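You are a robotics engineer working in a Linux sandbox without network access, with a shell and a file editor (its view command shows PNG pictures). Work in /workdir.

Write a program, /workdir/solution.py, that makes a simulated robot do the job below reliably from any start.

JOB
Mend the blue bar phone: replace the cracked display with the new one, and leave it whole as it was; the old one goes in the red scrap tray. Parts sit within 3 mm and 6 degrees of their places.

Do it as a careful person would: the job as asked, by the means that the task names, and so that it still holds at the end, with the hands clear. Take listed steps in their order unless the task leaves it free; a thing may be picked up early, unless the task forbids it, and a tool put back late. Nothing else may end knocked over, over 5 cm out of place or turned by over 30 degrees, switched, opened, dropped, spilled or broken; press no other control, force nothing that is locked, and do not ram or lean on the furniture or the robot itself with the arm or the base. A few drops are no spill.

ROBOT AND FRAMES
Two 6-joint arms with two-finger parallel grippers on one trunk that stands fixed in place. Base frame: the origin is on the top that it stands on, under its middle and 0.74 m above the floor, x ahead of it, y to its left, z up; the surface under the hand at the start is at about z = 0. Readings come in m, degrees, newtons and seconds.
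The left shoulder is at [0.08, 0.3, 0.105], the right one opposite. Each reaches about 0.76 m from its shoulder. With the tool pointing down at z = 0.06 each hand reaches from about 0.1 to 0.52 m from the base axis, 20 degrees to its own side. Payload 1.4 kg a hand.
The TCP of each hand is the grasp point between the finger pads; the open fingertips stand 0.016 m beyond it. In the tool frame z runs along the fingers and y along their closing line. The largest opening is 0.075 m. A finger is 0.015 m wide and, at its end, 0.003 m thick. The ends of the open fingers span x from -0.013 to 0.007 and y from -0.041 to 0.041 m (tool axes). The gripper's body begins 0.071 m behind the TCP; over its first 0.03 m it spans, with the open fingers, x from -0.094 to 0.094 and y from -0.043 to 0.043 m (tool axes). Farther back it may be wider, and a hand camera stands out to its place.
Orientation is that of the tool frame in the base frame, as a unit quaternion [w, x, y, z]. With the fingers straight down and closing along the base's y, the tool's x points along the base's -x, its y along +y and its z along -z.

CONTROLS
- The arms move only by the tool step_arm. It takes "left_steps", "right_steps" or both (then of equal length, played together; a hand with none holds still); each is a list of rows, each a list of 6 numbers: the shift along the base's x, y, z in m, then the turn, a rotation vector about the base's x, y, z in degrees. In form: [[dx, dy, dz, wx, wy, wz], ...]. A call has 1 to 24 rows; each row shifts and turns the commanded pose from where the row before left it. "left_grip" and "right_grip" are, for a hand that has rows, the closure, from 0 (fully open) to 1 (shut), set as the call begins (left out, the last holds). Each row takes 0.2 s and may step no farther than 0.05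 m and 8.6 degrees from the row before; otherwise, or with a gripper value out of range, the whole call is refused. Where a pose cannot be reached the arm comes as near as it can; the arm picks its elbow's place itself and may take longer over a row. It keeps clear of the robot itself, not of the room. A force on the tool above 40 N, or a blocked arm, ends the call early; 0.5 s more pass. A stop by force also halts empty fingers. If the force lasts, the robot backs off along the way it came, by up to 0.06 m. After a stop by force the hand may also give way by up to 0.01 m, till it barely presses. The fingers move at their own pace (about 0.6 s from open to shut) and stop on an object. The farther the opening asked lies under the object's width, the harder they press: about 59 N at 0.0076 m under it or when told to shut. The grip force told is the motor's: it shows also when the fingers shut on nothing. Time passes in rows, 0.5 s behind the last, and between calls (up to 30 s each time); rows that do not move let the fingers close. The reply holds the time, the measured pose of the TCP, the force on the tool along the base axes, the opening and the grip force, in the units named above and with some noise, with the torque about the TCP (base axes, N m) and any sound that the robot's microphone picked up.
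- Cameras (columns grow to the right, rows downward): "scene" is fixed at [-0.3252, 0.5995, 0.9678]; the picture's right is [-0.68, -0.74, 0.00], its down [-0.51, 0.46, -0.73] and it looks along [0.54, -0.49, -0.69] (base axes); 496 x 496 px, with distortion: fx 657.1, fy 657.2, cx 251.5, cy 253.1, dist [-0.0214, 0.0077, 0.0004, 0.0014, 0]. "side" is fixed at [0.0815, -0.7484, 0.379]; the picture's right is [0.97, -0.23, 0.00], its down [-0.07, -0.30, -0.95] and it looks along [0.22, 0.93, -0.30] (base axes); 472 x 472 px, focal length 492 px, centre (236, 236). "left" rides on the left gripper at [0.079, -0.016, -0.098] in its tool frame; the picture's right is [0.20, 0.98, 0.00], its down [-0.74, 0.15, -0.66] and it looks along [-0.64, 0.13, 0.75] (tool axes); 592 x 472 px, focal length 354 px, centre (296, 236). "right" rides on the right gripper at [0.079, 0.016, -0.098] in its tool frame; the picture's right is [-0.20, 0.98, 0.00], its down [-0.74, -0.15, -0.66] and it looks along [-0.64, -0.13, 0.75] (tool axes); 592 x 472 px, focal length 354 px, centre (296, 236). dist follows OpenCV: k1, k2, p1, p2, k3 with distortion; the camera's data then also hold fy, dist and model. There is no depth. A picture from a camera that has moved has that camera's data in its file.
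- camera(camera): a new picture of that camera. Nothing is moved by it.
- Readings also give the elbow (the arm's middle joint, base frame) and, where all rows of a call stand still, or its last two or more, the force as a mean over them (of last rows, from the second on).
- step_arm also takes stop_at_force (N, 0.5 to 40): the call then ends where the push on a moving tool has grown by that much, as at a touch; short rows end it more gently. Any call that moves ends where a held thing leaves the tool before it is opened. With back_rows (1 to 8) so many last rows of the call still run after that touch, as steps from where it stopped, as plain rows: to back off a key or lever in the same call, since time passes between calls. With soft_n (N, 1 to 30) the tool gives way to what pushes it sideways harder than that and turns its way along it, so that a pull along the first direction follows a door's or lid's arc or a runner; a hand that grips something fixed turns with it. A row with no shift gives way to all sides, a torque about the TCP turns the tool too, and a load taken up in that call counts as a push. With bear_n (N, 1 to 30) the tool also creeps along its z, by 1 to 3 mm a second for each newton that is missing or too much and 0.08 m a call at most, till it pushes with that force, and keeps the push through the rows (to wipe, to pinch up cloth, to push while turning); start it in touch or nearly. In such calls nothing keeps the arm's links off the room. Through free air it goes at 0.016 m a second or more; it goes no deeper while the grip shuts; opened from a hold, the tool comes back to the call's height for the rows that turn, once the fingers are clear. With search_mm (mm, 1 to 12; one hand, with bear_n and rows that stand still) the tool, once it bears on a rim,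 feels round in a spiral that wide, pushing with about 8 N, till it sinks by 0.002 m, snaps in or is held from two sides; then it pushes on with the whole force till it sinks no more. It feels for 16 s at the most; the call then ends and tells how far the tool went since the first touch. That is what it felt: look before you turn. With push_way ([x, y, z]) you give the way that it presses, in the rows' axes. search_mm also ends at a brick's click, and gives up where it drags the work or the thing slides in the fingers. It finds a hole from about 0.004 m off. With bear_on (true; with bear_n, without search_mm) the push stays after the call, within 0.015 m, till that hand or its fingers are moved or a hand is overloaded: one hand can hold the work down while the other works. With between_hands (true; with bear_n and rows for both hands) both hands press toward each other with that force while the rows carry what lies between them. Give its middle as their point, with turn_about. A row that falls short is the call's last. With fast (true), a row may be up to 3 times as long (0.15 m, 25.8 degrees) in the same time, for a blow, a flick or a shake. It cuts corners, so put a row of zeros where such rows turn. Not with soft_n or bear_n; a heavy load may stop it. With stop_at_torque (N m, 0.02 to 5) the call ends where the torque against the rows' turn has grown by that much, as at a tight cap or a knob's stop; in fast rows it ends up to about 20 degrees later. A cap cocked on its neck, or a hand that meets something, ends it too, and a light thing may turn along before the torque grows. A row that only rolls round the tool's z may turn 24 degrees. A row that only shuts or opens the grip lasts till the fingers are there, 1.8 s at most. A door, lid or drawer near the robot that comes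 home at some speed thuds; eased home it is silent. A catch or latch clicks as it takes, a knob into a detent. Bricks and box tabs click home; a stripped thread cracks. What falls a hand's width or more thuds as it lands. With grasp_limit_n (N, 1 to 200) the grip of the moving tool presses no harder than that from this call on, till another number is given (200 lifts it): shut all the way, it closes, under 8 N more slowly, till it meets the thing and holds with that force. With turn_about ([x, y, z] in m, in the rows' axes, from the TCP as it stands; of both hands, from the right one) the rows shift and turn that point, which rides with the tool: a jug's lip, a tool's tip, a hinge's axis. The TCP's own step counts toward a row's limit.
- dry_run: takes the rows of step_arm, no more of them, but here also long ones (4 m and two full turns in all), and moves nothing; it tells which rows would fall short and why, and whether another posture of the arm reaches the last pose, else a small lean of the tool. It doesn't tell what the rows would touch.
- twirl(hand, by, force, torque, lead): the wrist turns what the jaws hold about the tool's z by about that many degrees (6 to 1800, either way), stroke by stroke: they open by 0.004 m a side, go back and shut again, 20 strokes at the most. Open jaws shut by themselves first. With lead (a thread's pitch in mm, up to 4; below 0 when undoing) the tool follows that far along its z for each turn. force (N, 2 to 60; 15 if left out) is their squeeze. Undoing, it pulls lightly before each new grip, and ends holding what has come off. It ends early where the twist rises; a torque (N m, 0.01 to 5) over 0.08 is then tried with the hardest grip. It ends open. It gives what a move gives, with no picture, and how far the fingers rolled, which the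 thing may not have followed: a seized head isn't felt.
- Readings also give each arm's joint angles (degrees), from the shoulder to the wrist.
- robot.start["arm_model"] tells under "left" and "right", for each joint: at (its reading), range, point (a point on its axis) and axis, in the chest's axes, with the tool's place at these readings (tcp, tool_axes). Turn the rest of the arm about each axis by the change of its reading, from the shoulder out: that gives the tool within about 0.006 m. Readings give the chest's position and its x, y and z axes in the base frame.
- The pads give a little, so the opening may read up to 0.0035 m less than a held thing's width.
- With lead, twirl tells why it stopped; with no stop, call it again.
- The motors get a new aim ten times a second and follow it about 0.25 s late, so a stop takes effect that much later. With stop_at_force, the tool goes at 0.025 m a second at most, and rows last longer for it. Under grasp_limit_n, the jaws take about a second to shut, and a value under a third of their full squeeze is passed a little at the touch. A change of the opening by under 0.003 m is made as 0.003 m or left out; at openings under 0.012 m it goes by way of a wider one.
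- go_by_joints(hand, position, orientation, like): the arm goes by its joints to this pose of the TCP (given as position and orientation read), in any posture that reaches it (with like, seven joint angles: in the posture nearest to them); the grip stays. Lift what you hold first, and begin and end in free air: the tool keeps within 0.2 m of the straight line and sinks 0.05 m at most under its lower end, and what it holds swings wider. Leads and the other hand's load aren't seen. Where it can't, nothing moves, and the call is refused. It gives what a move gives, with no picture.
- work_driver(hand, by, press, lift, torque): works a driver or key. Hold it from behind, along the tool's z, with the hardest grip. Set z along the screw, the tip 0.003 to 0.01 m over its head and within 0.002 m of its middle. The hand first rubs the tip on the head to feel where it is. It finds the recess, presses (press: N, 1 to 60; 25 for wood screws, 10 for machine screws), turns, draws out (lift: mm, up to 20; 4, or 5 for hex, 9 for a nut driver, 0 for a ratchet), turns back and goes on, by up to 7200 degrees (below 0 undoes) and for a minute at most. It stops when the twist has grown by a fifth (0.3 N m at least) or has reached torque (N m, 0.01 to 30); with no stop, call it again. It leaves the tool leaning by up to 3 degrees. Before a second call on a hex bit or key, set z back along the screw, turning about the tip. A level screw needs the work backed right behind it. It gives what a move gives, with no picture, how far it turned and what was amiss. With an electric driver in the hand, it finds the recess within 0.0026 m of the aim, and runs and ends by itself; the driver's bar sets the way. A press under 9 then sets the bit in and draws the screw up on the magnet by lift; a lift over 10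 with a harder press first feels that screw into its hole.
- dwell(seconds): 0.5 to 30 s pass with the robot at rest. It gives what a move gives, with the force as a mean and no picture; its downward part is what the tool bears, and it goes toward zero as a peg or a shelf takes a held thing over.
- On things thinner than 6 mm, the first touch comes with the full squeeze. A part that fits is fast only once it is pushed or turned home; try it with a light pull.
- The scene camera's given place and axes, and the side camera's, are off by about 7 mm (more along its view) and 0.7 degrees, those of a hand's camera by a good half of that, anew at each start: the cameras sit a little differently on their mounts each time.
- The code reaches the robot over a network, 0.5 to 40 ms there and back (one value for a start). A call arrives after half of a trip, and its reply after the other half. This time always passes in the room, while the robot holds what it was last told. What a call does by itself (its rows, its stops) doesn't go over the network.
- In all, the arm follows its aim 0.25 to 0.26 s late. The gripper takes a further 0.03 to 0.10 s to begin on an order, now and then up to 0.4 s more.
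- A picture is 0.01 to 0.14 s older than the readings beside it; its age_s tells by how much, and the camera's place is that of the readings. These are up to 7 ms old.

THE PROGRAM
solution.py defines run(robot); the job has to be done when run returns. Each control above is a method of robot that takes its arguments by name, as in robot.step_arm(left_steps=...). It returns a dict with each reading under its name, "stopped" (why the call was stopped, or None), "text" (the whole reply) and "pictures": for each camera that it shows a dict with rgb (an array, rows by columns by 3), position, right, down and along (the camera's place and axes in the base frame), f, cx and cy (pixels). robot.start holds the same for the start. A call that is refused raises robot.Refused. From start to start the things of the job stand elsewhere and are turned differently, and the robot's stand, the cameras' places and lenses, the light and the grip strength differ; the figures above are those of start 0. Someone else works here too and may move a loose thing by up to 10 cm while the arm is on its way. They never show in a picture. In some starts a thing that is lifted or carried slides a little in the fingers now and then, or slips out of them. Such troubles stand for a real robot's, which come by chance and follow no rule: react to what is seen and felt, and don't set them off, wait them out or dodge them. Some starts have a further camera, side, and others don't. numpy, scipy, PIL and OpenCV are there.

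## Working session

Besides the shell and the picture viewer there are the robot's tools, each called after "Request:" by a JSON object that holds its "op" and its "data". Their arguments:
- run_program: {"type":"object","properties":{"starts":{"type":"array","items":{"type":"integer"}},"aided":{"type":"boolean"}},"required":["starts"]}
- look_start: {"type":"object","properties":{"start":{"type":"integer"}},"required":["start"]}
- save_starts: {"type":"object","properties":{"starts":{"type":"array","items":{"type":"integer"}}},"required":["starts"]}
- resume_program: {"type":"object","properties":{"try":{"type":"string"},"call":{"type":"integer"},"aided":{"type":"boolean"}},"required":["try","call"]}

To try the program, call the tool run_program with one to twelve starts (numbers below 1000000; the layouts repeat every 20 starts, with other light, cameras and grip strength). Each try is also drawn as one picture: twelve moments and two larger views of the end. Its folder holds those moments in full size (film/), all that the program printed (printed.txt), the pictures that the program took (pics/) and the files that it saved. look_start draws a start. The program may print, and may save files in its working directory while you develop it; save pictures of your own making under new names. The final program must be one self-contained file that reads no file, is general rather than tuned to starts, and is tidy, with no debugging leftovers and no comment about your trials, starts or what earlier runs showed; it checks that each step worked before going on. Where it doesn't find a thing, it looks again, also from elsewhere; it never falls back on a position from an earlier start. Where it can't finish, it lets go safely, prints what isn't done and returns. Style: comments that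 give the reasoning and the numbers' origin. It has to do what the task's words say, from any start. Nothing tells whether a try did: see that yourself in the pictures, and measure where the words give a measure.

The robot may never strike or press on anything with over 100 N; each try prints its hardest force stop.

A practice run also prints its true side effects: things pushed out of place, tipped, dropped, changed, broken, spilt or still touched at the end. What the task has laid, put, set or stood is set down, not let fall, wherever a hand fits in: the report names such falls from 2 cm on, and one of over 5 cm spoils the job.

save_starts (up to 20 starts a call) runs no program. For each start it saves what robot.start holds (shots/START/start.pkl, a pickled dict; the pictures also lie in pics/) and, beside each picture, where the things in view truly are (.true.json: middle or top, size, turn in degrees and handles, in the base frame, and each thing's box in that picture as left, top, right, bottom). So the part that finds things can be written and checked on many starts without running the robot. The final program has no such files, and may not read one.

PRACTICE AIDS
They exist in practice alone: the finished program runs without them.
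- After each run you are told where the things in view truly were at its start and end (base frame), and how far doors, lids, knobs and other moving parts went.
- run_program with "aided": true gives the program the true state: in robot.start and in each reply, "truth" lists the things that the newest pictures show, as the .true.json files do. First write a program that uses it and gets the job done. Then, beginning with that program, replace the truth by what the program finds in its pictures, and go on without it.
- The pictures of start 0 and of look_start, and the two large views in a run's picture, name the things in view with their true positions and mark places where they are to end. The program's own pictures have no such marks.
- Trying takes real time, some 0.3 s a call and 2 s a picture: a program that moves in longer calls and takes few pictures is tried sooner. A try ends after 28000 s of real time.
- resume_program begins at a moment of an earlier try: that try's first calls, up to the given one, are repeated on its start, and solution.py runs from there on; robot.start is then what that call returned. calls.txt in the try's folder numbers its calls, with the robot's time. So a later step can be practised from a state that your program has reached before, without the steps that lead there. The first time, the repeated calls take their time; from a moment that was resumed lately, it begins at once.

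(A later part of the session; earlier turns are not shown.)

```bash
mkdir -p /workdir/dev && cd /workdir && cat > dev/base.py <<'EOF'
import numpy as np, pickle
from scipy.spatial.transform import Rotation as Rot

DOWN = np.array([[-1.,0,0],[0,1,0],[0,0,-1]])
def q2R(q): return Rot.from_quat([q[1],q[2],q[3],q[0]]).as_matrix()
def R2q(R):
    x,y,z,w=Rot.from_matrix(R).as_quat(); return [float(w),float(x),float(y),float(z)]
def rz(a): return Rot.from_euler('z',a,degrees=True).as_matrix()
def ry(a): return Rot.from_euler('y',a,degrees=True).as_matrix()
def rx(a): return Rot.from_euler('x',a,degrees=True).as_matrix()
LOG=[]
class Arm:
    def __init__(s,robot,side):
        s.robot=robot; s.side=side; s.take(robot.start); s.cp=s.p.copy(); s.cR=s.R.copy()
    def take(s,r):
        s.r=r; s.p=np.array(r[s.side+'_position']); s.R=q2R(r[s.side+'_orientation'])
        s.f=np.array(r[s.side+'_contact_force']); s.w=r[s.side+'_grip_width']; s.q=r[s.side+'_joint angles']
    def step(s,rows,grip=None,**k):
        a={s.side+'_steps':[[float(v) for v in r] for r in rows]}
        if grip is not None: a[s.side+'_grip']=float(grip)
        r=s.robot.step_arm(**a,**k); s.take(r)
        for row in rows:
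            s.cp=s.cp+row[:3]; s.cR=Rot.from_rotvec(row[3:],degrees=True).as_matrix()@s.cR
        return r
    def go(s,p,R=None,grip=None,ds=0.03,da=7,**k):
        R=s.cR if R is None else R
        d=np.array(p)-s.cp; w=Rot.from_matrix(R@s.cR.T).as_rotvec(degrees=True)
        n=int(max(1,np.ceil(np.linalg.norm(d)/ds),np.ceil(np.linalg.norm(w)/da)))
        row=np.r_[d,w]/n
        while n>0:
            m=min(n,24); r=s.step([row]*m,grip,**k); n-=m
            if r['stopped']: print('STOPPED',r['stopped']); break
        return r
    def show(s,t=''):
        e=Rot.from_matrix(s.R@s.cR.T).as_rotvec(degrees=True)
        print(t,s.side,'t',s.r['clock'],'p',s.p,'err mm',np.round((s.p-s.cp)*1e3,1),'deg',np.round(e,1),'f',s.f,'w',s.w,'q',s.q)
    def pic(s,tag=''):
        r=s.robot.camera(camera=s.side); LOG.append((tag,r)); return r
EOF
cat > dev/e1.py <<'EOF'
def run(robot):
    np.set_printoptions(suppress=True,linewidth=200)
    R=Arm(robot,'right'); L=Arm(robot,'left')
    r=R.go([0.356,-0.2,0.15],DOWN); R.show(); print(r['text']); print(r.keys(), list(r['pictures']))
    r=R.pic(); print(r['text']); print(r.keys())
    R.go([0.40,-0.14,0.10],DOWN); R.show(); R.pic()
    R.go([0.42,-0.14,0.06],DOWN); R.show(); R.pic()
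    R.go([0.40,-0.14,0.15],DOWN); R.show()
    for y in (-0.12,-0.03,0.06):
      for z in (0.2,0.13):
        R.go([0.46,y,z],ry(-30)@DOWN); R.show(); R.pic()
    R.go([0.40,-0.3,0.2],DOWN)
    L.go([0.40,0.3,0.2],DOWN)
    for y in (0.18,0.1):
      for z in (0.2,0.13):
        L.go([0.46,y,z],ry(-30)@DOWN); L.show(); L.pic()
EOF
cat dev/base.py dev/e1.py > solution.py
```

```text
(no output)
```

Request:
{"op": "run_program", "data": {"starts": [0], "aided": true}}

```text
start 0: the program ran to its end; ended at 22 s after 29 calls; force stops 0; side effects: none; picture: runs/002_start0/film.png
truly, at the start (base frame, m): new display middle [0.388, 0.01, 0.003], turned 46.0 degrees; call key strip middle [0.35, -0.13, 0.026], turned -90.0 degrees; number keypad middle [0.32, -0.13, 0.026], turned -90.0 degrees; rear housing middle [0.356, -0.13, 0.014], turned -90.0 degrees; steel inner frame middle [0.356, -0.13, 0.02], turned -90.0 degrees; blue front cover middle [0.356, -0.13, 0.023], turned -90.0 degrees; cracked display middle [0.38, -0.13, 0.019], turned -90.0 degrees; scrap tray top [0.218, 0.088, 0.004], turned -115.0 degrees; gold phone body middle [0.296, -0.53, 0.004], turned -90.0 degrees; red scrap tray middle [0.218, 0.088, 0.01], turned -115.0 degrees; red pressure plate middle [0.451, -0.57, 0.017], turned 0.0 degrees; screen press leaflet middle [0.619, -0.545, 0.133], turned -90.0 degrees; bar phone leaflet middle [0.617, 0.025, 0.133], turned -89.0 degrees; new white screen middle [0.296, -0.62, 0.015], turned -90.0 degrees; screen rest middle [0.296, -0.62, 0.007], turned -90.0 degrees
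truly, at the end (base frame, m): new display middle [0.388, 0.01, 0.003], turned 46.0 degrees; call key strip middle [0.35, -0.13, 0.026], turned -90.0 degrees; number keypad middle [0.32, -0.13, 0.026], turned -90.0 degrees; rear housing middle [0.356, -0.13, 0.014], turned -90.0 degrees; steel inner frame middle [0.356, -0.13, 0.02], turned -90.0 degrees; blue front cover middle [0.356, -0.13, 0.023], turned -90.0 degrees; cracked display middle [0.38, -0.13, 0.019], turned -90.0 degrees; scrap tray top [0.218, 0.088, 0.004], turned -115.0 degrees; bar phone leaflet middle [0.617, 0.025, 0.133], turned -89.0 degrees; red scrap tray middle [0.218, 0.088, 0.01], turned -115.0 degrees; gold phone body middle [0.296, -0.53, 0.004], turned -90.0 degrees; red pressure plate middle [0.451, -0.57, 0.017], turned 0.0 degrees; screen press leaflet middle [0.619, -0.545, 0.133], turned -90.0 degrees; new white screen middle [0.296, -0.62, 0.015], turned -90.0 degrees
eft_contact_force', 'left_moment', 'left_grip_width', 'left_grip_force', 'left_joint angles', 'left_elbow', 'right_position', 'right_orientation', 'right_contact_force', 'right_moment', 'right_grip_width', 'right_grip_force', 'right_joint angles', 'right_elbow', "right joints allow a turn about the tool's z of", 'chest position', 'chest axes', 'truth', 'pictures']) []
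taken
dict_keys(['stopped', 'text', 'taken', 'truth', 'pictures'])
 right t 2.7 p [ 0.3979 -0.1411  0.1002] err mm [-2.1 -1.1  0.2] deg [0.2 0.3 0.2] f [-4.8 -2.2 -1.2] w 0.0749 q [22.5, 32.7, 0.0, 68.0, 79.4, 89.7, 22.3]
 right t 3.6 p [ 0.4175 -0.1386  0.0626] err mm [-2.5  1.4  2.6] deg [ 0.3 -0.1  0.1] f [0.5 0.1 1.3] w 0.0749 q [21.8, 37.3, 0.0, 69.2, 73.3, 89.7, 21.7]
 right t 5.0 p [ 0.4027 -0.1397  0.1298] err mm [  2.7   0.3 -20.2] deg [0.1 0.5 0.2] f [ 0.9 -0.2 -0.6] w 0.0749 q [22.4, 35.4, 0.0, 57.1, 87.9, 89.7, 22.2]
 right t 6.6 p [ 0.4632 -0.1203  0.18  ] err mm [  3.2  -0.3 -20. ] deg [-0.1  0.3 -0.3] f [-1.4 -0.6 -0.6] w 0.0749 q [26.6, 23.3, 0.0, 65.7, 64.1, 103.0, 23.7]
 right t 7.8 p [ 0.4628 -0.1207  0.108 ] err mm [  2.8  -0.7 -22. ] deg [-0.1  0.3 -0.1] f [-0.2 -0.6 -0.1] w 0.0749 q [26.6, 21.2, 0.0, 85.0, 46.8, 103.0, 23.7]
 right t 9.2 p [ 0.463  -0.031   0.1832] err mm [  3.   -1.  -16.8] deg [ 0.1 -0.1  0.1] f [-3.5 -4.3 -2.6] w 0.0749 q [36.9, 39.3, 0.0, 39.4, 76.3, 107.4, 32.9]
 right t 10.3 p [ 0.4629 -0.0292  0.1083] err mm [  2.9   0.8 -21.7] deg [-0.2  0.2  0.2] f [4.9 4.4 1. ] w 0.0749 q [37.1, 33.8, 0.0, 65.9, 55.7, 107.5, 33.1]
 right t 11.5 p [0.4613 0.0238 0.1574] err mm [  1.3 -36.2 -42.6] deg [ 0.5 -0.4  0.3] f [-0.7 -1.1  0.4] w 0.0749 q [42.2, 54.4, 0.0, 17.8, 83.9, 109.4, 37.9]
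 right t 12.7 p [0.4614 0.0264 0.0822] err mm [  1.4 -33.6 -47.8] deg [0.1 0.2 0.3] f [4.5 3.6 1.4] w 0.0749 q [42.5, 43.9, 0.0, 55.0, 58.0, 109.5, 38.2]
 left t 18.6 p [0.4598 0.1766 0.1491] err mm [ -0.2  -3.4 -50.9] deg [-0.3  0.7 -0.3] f [ 2.7 -1.   1.1] w 0.0749 q [18.9, 15.6, 0.0, 83.2, 53.2, 98.8, 16.5]
 left t 19.8 p [0.4571 0.1771 0.0826] err mm [ -2.9  -2.9 -47.4] deg [-0.3  0.2 -0.2] f [ 1.9 -1.2  0.1] w 0.0749 q [19.1, 15.4, 0.0, 98.9, 37.3, 99.1, 16.7]
 left t 21.2 p [0.4578 0.0981 0.1523] err mm [ -2.2  -1.9 -47.7] deg [-0.4 -0.  -0.1] f [-2.7  2.3 -1. ] w 0.0749 q [29.6, 22.9, 0.0, 72.7, 57.5, 104.0, 26.3]
 left t 22.4 p [0.4586 0.0967 0.0839] err mm [ -1.4  -3.3 -46.1] deg [-0.6 -0.2 -0.1] f [ 1.4 -0.5  1.5] w 0.0749 q [29.7, 22.9, 0.0, 88.2, 41.9, 104.0, 26.4]
```

```bash
cd /workdir; ls runs/002_start0 runs/002_start0/pics; head -c 3000 runs/002_start0/printed.txt; cat runs/002_start0/calls.txt | cut -c1-200 | head -12
```

```text
runs/002_start0:
calls.txt
film
film.png
pics
printed.txt
solution.py

runs/002_start0/pics:
000_left.json
000_left.png
000_right.json
000_right.png
000_scene.json
000_scene.png
000_side.json
000_side.png
002_right.json
002_right.png
004_right.json
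004_right.png
006_right.json
006_right.png
010_right.json
010_right.png
012_right.json
012_right.png
014_right.json
014_right.png
017_right.json
017_right.png
019_right.json
019_right.png
021_right.json
021_right.png
026_left.json
026_left.png
028_left.json
028_left.png
031_left.json
031_left.png
033_left.json
033_left.png
 right t 1.5 p [ 0.3553 -0.2011  0.1493] err mm [-0.7 -1.1 -0.7] deg [0.1 0.2 0.2] f [-3.5 -0.9 -2.1] w 0.0749 q [16.2, 18.6, 0.0, 77.4, 84.1, 89.9, 16.0]
clock: 1.5
left_position: [0.3989, 0.2969, 0.1064]
left_orientation: [-0.01, 0.0, 1.0, -0.003]
left_contact_force: [-0.3, -0.3, 0.3]
left_moment: [0.0, 0.01, 0.0]
left_grip_width: 0.0749
left_grip_force: 0.0
left_joint angles: [0.4, 25.9, 0.0, 77.2, 78.1, 89.7, 0.4]
left_elbow: [0.195, 0.299, 0.343]
right_position: [0.3553, -0.2011, 0.1493]
right_orientation: [-0.002, -0.002, 1.0, 0.001]
right_contact_force: [-3.5, -0.9, -2.1]
right_moment: [0.1, -0.04, -0.03]
right_grip_width: 0.0749
right_grip_force: 0.1
right_joint angles: [16.2, 18.6, 0.0, 77.4, 84.1, 89.9, 16.0]
right_elbow: [0.1599, -0.271, 0.355]
right joints allow a turn about the tool's z of: [100.0, -140.0]
chest position: [-0.0, -0.0, 0.1051]
chest axes: [[1.0, 0.0, 0.0], [0.0, 1.0, 0.0], [0.0, 0.0, 1.0]]
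dict_keys(['stopped', 'text', 'clock', 'left_position', 'left_orientation', 'left_contact_force', 'left_moment', 'left_grip_width', 'left_grip_force', 'left_joint angles', 'left_elbow', 'right_position', 'right_orientation', 'right_contact_force', 'right_moment', 'right_grip_width', 'right_grip_force', 'right_joint angles', 'right_elbow', "right joints allow a turn about the tool's z of", 'chest position', 'chest axes', 'truth', 'pictures']) []
taken
dict_keys(['stopped', 'text', 'taken', 'truth', 'pictures'])
 right t 2.7 p [ 0.3979 -0.1411  0.1002] err mm [-2.1 -1.1  0.2] deg [0.2 0.3 0.2] f [-4.8 -2.2 -1.2] w 0.0749 q [22.5, 32.7, 0.0, 68.0, 79.4, 89.7, 22.3]
 right t 3.6 p [ 0.4175 -0.1386  0.0626] err mm [-2.5  1.4  2.6] deg [ 0.3 -0.1  0.1] f [0.5 0.1 1.3] w 0.0749 q [21.8, 37.3, 0.0, 69.2, 73.3, 89.7, 21.7]
 right t 5.0 p [ 0.4027 -0.1397  0.1298] err mm [  2.7   0.3 -20.2] deg [0.1 0.5 0.2] f [ 0.9 -0.2 -0.6] w 0.0749 q [22.4, 35.4, 0.0, 57.1, 87.9, 89.7, 22.2]
 right t 6.6 p [ 0.4632 -0.1203  0.18  ] err mm [  3.2  -0.3 -20. ] deg [-0.1  0.3 -0.3] f [-1.4 -0.6 -0.6] w 0.0749 q [26.6, 23.3, 0.0, 65.7, 64.1, 103.0, 23.7]
 right t 7.8 p [ 0.4628 -0.1207  0.108 ] err mm [  2.8  -0.7 -22. ] deg [-0.1  0.3 -0.1] f [-0.2 -0.6 -0.1] w 0.0749 q [26.6, 21.2, 0.0, 85.0, 46.8, 103.0, 23.7]
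 right t 9.2 p [ 0.463  -0.031   0.1832] err mm [  3.   -1.  -16.8] deg [ 0.1 -0.1  0.1] f [-3.5 -4.3 -2.6] w 0.0749 q [36.9, 39.3, 0.0, 39.4, 76.3, 107.4, 32.9]
 right t 10.3 p [ 0.4629 -0.0292  0.1083] err mm [  2.9   0.8 -21.7] deg [-0.2  0.2  0.2] f [4.9 4.4 1. ] w 0.0749 q [37.1, 33.8, 0.0, 65.9, 55.7, 107.5, 33.1]
 right t 11.5 p [0.4613 0.0238 0.1574] err mm [  1.3 -36.2 -42.6] deg [ 0.5 -0.4  0.3] f [-0.7 -1.1  0.4] w 0.0749 q [42.2, 54.4, 0.0, 17.8, 83.9, 109.4, 37.9]
 right t 12.7 p [0.4614 0.0264 0.0822] err mm [  1.4 -33.6 -47.8] deg [0.1 0.2 0.3] f [4.5 3.6 1.4] w 0.0749 q [42.5, 43.9, 0.0, 55.0, 58.0, 109.5, 38.2]
 left t 18.6 p [0.4598 0.1766 0.1491] err mm [ -0.2  -3.4 -50.9] deg [-0.3  0.7 -0.3] f [ 2.7 -1.   1.1] w 0.0749 q [18.9, 11 1.5 s step_arm
2 1.5 s camera
3 2.7 s step_arm
4 2.7 s camera
5 3.6 s step_arm
6 3.7 s camera
7 5.0 s step_arm
8 6.6 s step_arm
9 6.6 s camera
10 7.8 s step_arm
11 7.8 s camera
12 9.2 s step_arm
```

View /workdir/runs/002_start0/pics/004_right.png

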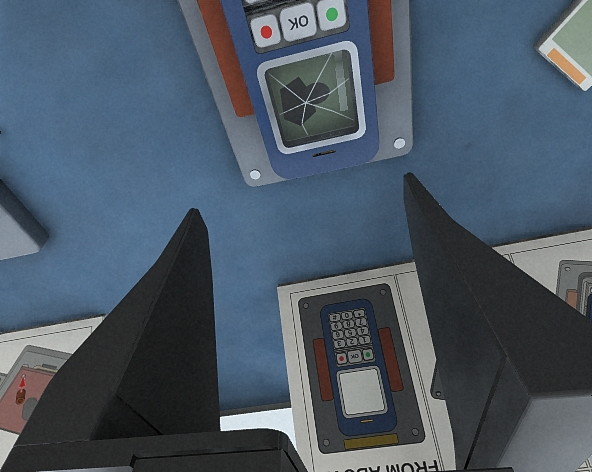

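View /workdir/runs/002_start0/pics/006_right.png

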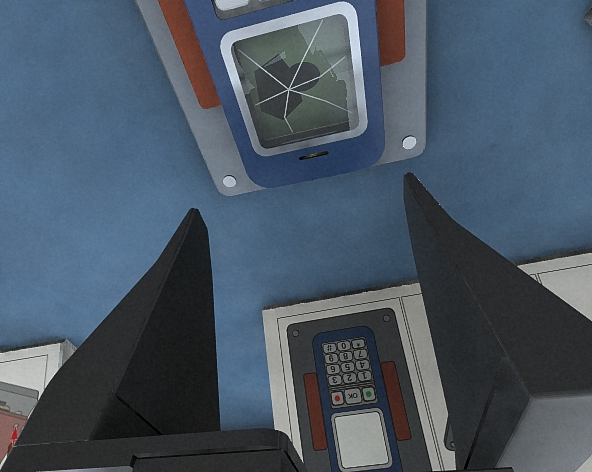

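```bash
cd /workdir; cat > dev/mont.py <<'EOF'
import sys
from PIL import Image, ImageDraw
# mont.py out cols scale [crop l,t,r,b] files...
out=sys.argv[1]; cols=int(sys.argv[2]); sc=float(sys.argv[3]); fs=sys.argv[4:]; crop=None
if ',' in fs[0]: crop=tuple(int(v) for v in fs[0].split(',')); fs=fs[1:]
ims=[]
for f in fs:
    im=Image.open(f).convert('RGB')
    if crop: im=im.crop(crop)
    im=im.resize((int(im.width*sc),int(im.height*sc)),Image.LANCZOS)
    ImageDraw.Draw(im).text((2,2),f.split('/')[-1],fill=(255,255,0)); ims.append(im)
w=max(i.width for i in ims); h=max(i.height for i in ims)
W=Image.new('RGB',(cols*w,((len(ims)+cols-1)//cols)*h))
for i,im in enumerate(ims): W.paste(im,((i%cols)*w,(i//cols)*h))
W.save(out)
EOF
cd runs/002_start0/pics; python3 /workdir/dev/mont.py /tmp/m.png 3 1 010* 012* 2>/dev/null; python3 /workdir/dev/mont.py /tmp/m.png 3 1 010_right.png 014_right.png 019_right.png 021_right.png 026_left.png 031_left.png
```

```text
(no output)
```

View /tmp/m.png

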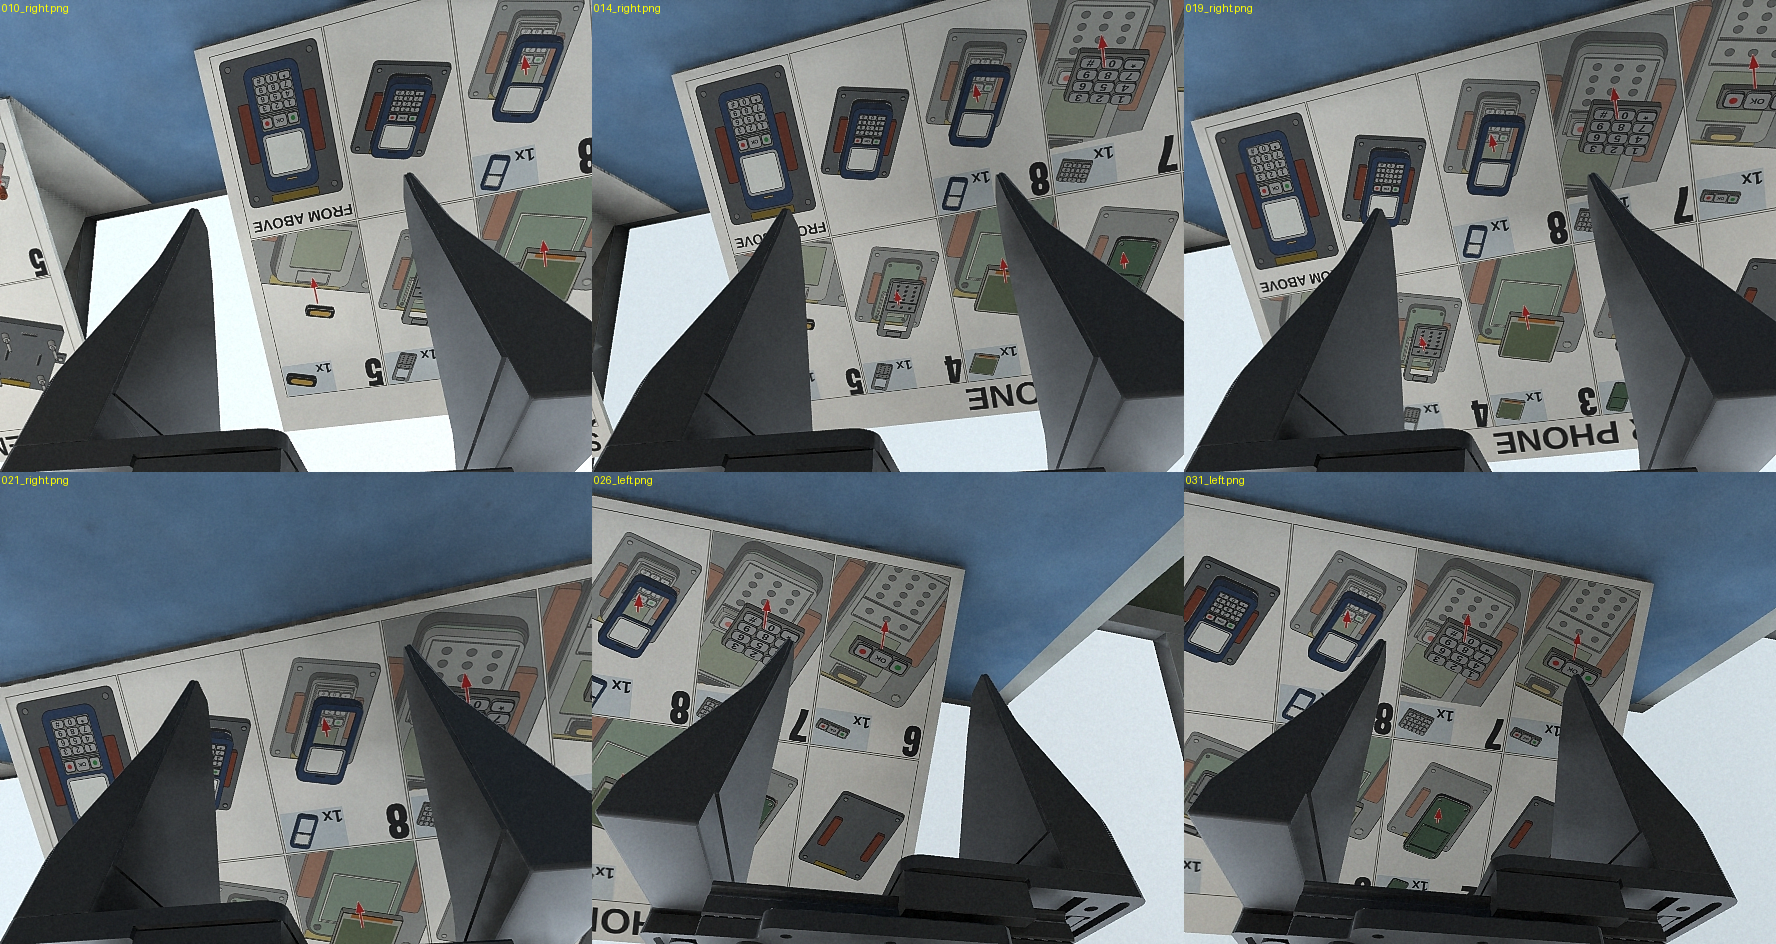

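```bash
cd /workdir && cat > dev/e1.py <<'EOF'
def run(robot):
    np.set_printoptions(suppress=True,linewidth=200)
    R=Arm(robot,'right'); L=Arm(robot,'left')
    R.go([0.36,-0.14,0.08],DOWN); R.show(); R.pic()
    R.go([0.38,-0.14,0.05],DOWN); R.show(); R.pic()
    R.go([0.36,-0.14,0.07],DOWN); R.show()
    R.go([0.356,-0.10,0.06],rz(80)@DOWN); R.show(); R.pic()
    R.go([0.356,-0.06,0.06],rx(25)@rz(80)@DOWN); R.show(); R.pic()
    R.go([0.356,-0.06,0.10],rz(80)@DOWN); R.show(); R.pic()
    R.go([0.36,-0.14,0.10],DOWN); R.show()
    R.go([0.42,0.0,0.06],DOWN); R.show(); R.pic()
    R.go([0.40,-0.14,0.10],DOWN); R.show()
    for y in (-0.13,-0.05):
      for z in (0.26,0.16):
        R.go([0.49+(z-0.16)*0.4,y,z],ry(-55)@DOWN); R.show(); R.pic()
    R.go([0.45,-0.3,0.2],ry(-55)@DOWN)
    L.go([0.45,0.3,0.2],ry(-55)@DOWN)
    for y in (0.18,0.1,0.02):
      for z in (0.26,0.16):
        L.go([0.49+(z-0.16)*0.4,y,z],ry(-55)@DOWN); L.show(); L.pic()
EOF
cat dev/base.py dev/e1.py > solution.py
```

```text
(no output)
```

Request:
{"op": "run_program", "data": {"starts": [0], "aided": true}}

```text
start 0: the program ran to its end; ended at 36 s after 37 calls; force stops 0; side effects: none; picture: runs/003_start0/film.png
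truly, at the start (base frame, m): new display middle [0.388, 0.01, 0.003], turned 46.0 degrees; call key strip middle [0.35, -0.13, 0.026], turned -90.0 degrees; number keypad middle [0.32, -0.13, 0.026], turned -90.0 degrees; rear housing middle [0.356, -0.13, 0.014], turned -90.0 degrees; steel inner frame middle [0.356, -0.13, 0.02], turned -90.0 degrees; blue front cover middle [0.356, -0.13, 0.023], turned -90.0 degrees; cracked display middle [0.38, -0.13, 0.019], turned -90.0 degrees; scrap tray top [0.218, 0.088, 0.004], turned -115.0 degrees; gold phone body middle [0.296, -0.53, 0.004], turned -90.0 degrees; red scrap tray middle [0.218, 0.088, 0.01], turned -115.0 degrees; red pressure plate middle [0.451, -0.57, 0.017], turned 0.0 degrees; screen press leaflet middle [0.619, -0.545, 0.133], turned -90.0 degrees; bar phone leaflet middle [0.617, 0.025, 0.133], turned -89.0 degrees; new white screen middle [0.296, -0.62, 0.015], turned -90.0 degrees; screen rest middle [0.296, -0.62, 0.007], turned -90.0 degrees
truly, at the end (base frame, m): new display middle [0.388, 0.01, 0.003], turned 46.0 degrees; call key strip middle [0.35, -0.13, 0.026], turned -90.0 degrees; number keypad middle [0.32, -0.13, 0.026], turned -90.0 degrees; rear housing middle [0.356, -0.13, 0.014], turned -90.0 degrees; steel inner frame middle [0.356, -0.13, 0.02], turned -90.0 degrees; blue front cover middle [0.356, -0.13, 0.023], turned -90.0 degrees; cracked display middle [0.38, -0.13, 0.019], turned -90.0 degrees; scrap tray top [0.218, 0.088, 0.004], turned -115.0 degrees; bar phone leaflet middle [0.617, 0.025, 0.133], turned -89.0 degrees; screen press leaflet middle [0.619, -0.545, 0.133], turned -90.0 degrees; red scrap tray middle [0.218, 0.088, 0.01], turned -115.0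 degrees; red pressure plate middle [0.451, -0.57, 0.017], turned 0.0 degrees; gold phone body middle [0.296, -0.53, 0.004], turned -90.0 degrees; new white screen middle [0.296, -0.62, 0.015], turned -90.0 degrees; screen rest middle [0.296, -0.62, 0.007], turned -90.0 degrees
.3562 -0.1013  0.059 ] err mm [ 0.2 -1.3 -1. ] deg [-0.4  0.3 -0.5] f [ 3.5  2.5 -0.3] w 0.0749 q [38.5, 27.4, 0.0, 85.5, 67.5, 90.1, -41.0]
 right t 7.9 p [ 0.3563 -0.0602  0.0598] err mm [ 0.3 -0.2 -0.2] deg [-0.4  0.1  0.2] f [1.8 2.  1.1] w 0.0749 q [34.6, 18.8, 0.0, 97.4, 49.5, 69.8, -43.0]
 right t 9.3 p [ 0.3554 -0.0612  0.1006] err mm [-0.6 -1.2  0.6] deg [ 0.2 -0.   0.4] f [-2.4 -2.2 -1.8] w 0.0749 q [42.9, 32.4, 0.0, 68.4, 79.1, 89.9, -37.5]
 right t 12.2 p [ 0.3595 -0.1408  0.0999] err mm [-0.5 -0.8 -0.1] deg [-0.2  0.3  0.6] f [3.7 2.2 1.9] w 0.0749 q [25.0, 24.2, 0.0, 81.0, 75.2, 90.1, 24.4]
 right t 14.1 p [ 0.413  -0.0175  0.0652] err mm [ -7.  -17.5   5.2] deg [ 0.2 -0.3  0.2] f [5.6 4.4 0.6] w 0.0749 q [35.5, 55.9, 0.0, 35.8, 87.8, 90.0, 35.3]
 right t 15.7 p [ 0.3911 -0.1569  0.1031] err mm [ -8.9 -16.9   3.1] deg [-0.1 -0.1 -0. ] f [2.6 0.9 1.4] w 0.0749 q [21.0, 29.3, 0.0, 72.5, 78.1, 90.1, 20.9]
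 right t 17.9 p [ 0.5237 -0.1465  0.2614] err mm [ -6.3 -16.5   1.4] deg [0.2 0.2 0.2] f [4.3 0.7 2.4] w 0.0749 q [23.4, 14.5, 0.0, 71.3, 41.7, 108.7, 14.0]
 right t 19.3 p [ 0.4824 -0.1472  0.1643] err mm [ -7.6 -17.2   4.3] deg [-0.1  0.2  0.5] f [ 1.6 -0.1  1.1] w 0.0749 q [26.0, 3.9, 0.0, 106.0, 18.2, 110.7, 15.3]
 right t 20.9 p [ 0.5212 -0.0668  0.2667] err mm [ -8.8 -16.8   6.7] deg [ 0.1 -0.3  0.5] f [-3.1 -3.4 -4.1] w 0.0749 q [33.5, 24.8, 0.0, 55.6, 49.1, 116.6, 20.4]
 right t 22.3 p [ 0.4843 -0.0674  0.1631] err mm [ -5.7 -17.4   3.1] deg [-0.3  0.2  0.5] f [2.5 1.1 1. ] w 0.0749 q [36.5, 13.8, 0.0, 93.9, 23.4, 118.8, 22.6]
 left t 28.7 p [0.5295 0.1808 0.2615] err mm [-0.5  0.8  1.5] deg [ 0.2 -0.2 -0.2] f [-3.4  1.7 -3.2] w 0.0749 q [18.4, 12.3, 0.0, 74.7, 39.2, 105.0, 10.5]
 left t 30.1 p [0.4904 0.1795 0.1595] err mm [ 0.4 -0.5 -0.5] deg [0.2 0.5 0.1] f [ 1.  -0.1  1. ] w 0.0749 q [20.7, 3.0, 0.0, 108.0, 16.4, 107.0, 12.3]
 left t 31.7 p [0.5287 0.0996 0.2619] err mm [-1.3 -0.4  1.9] deg [-0.1 -0.2 -0.1] f [-3.6  2.7 -3.3] w 0.0749 q [29.3, 21.1, 0.0, 62.4, 45.0, 113.6, 17.8]
 left t 33.1 p [0.4901 0.1014 0.1574] err mm [ 0.1  1.4 -2.6] deg [0.3 0.4 0.2] f [ 2.3 -0.2  0.3] w 0.0749 q [31.9, 10.9, 0.0, 99.0, 20.1, 115.8, 19.7]
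 left t 34.7 p [0.5299 0.0185 0.2586] err mm [-0.1 -1.5 -1.4] deg [-0.1 -0.  -0.1] f [-3.   2.6 -3.8] w 0.0749 q [38.1, 37.7, 0.0, 36.2, 57.7, 120.3, 24.2]
 left t 36.0 p [0.4912 0.0204 0.1561] err mm [ 1.2  0.4 -3.9] deg [0.5 0.5 0. ] f [ 3.  -2.2  1.7] w 0.0749 q [41.1, 22.5, 0.0, 83.3, 27.7, 122.6, 26.6]
```

```bash
cd /workdir/runs/003_start0/pics; ls *.png | tr '\n' ' '; python3 /workdir/dev/mont.py /tmp/m.png 2 1.6 0,0,592,330 $(ls *_right.png | sed -n 2,7p)
```

```text
000_left.png 000_right.png 000_scene.png 000_side.png 002_right.png 004_right.png 008_right.png 010_right.png 012_right.png 016_right.png 020_right.png 022_right.png 024_right.png 026_right.png 031_left.png 034_left.png 036_left.png 038_left.png 040_left.png 043_left.png 
```

View /tmp/m.png

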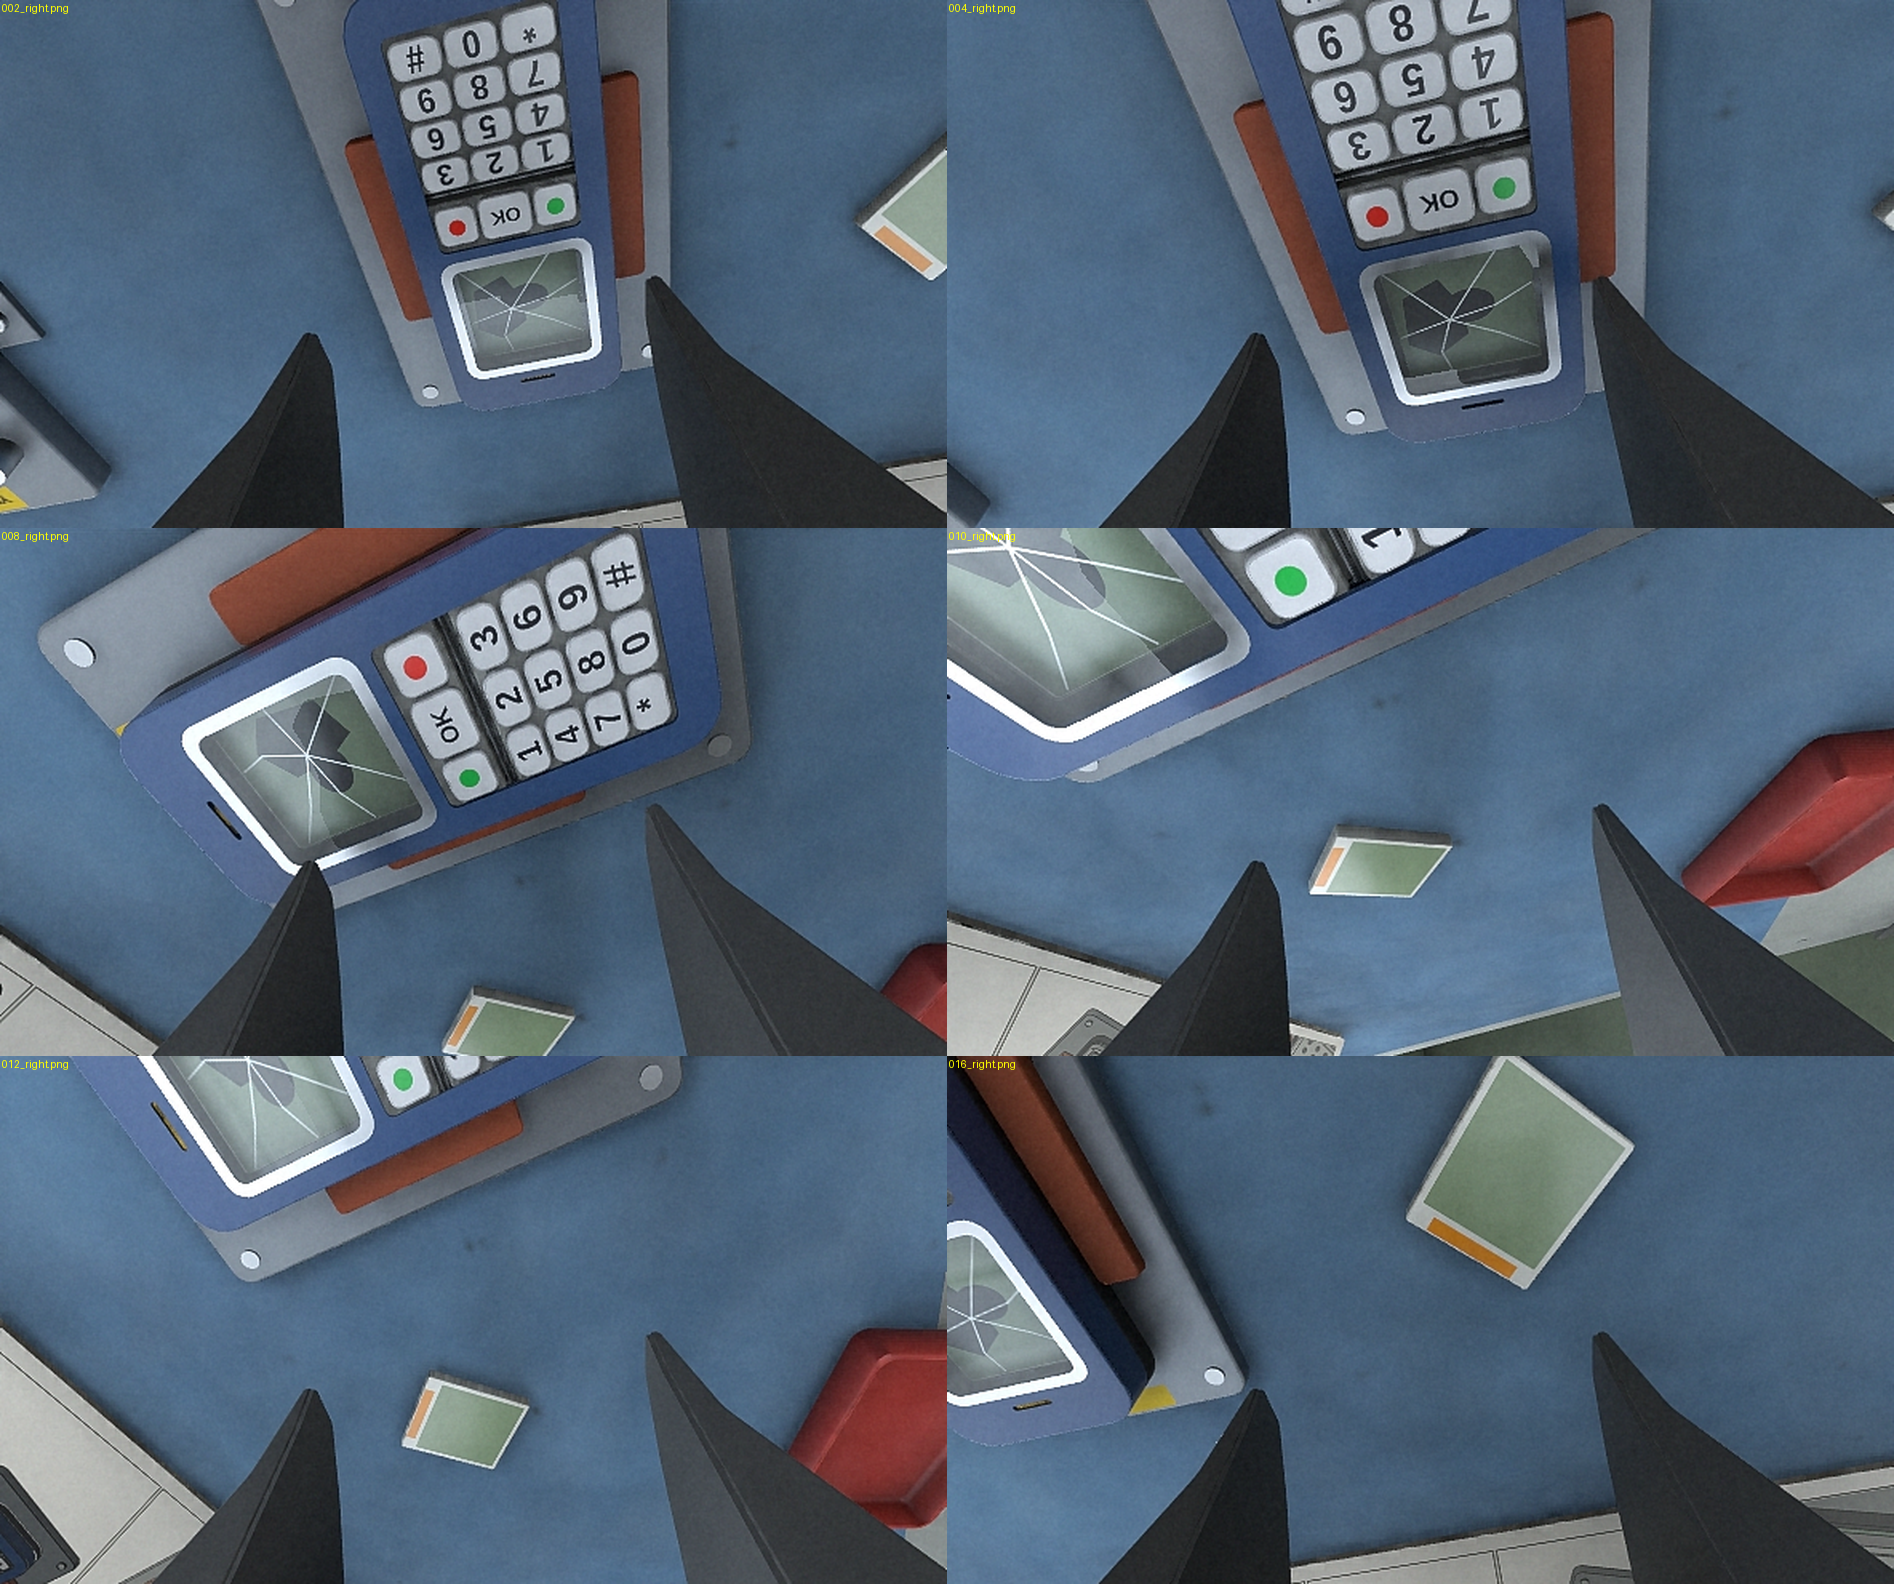

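```bash
cd /workdir/runs/003_start0/pics; python3 -c "
from PIL import Image
import glob
for f in '020_right 022_right 024_right 026_right 031_left 034_left 036_left 038_left 040_left 043_left'.split():
    Image.open(f+'.png').crop((0,0,592,400)).rotate(180).save('/tmp/r_'+f+'.png')
"; python3 /workdir/dev/mont.py /tmp/m.png 2 1.7 /tmp/r_020_right.png /tmp/r_024_right.png /tmp/r_026_right.png /tmp/r_036_left.png /tmp/r_040_left.png /tmp/r_038_left.png
```

```text
(no output)
```

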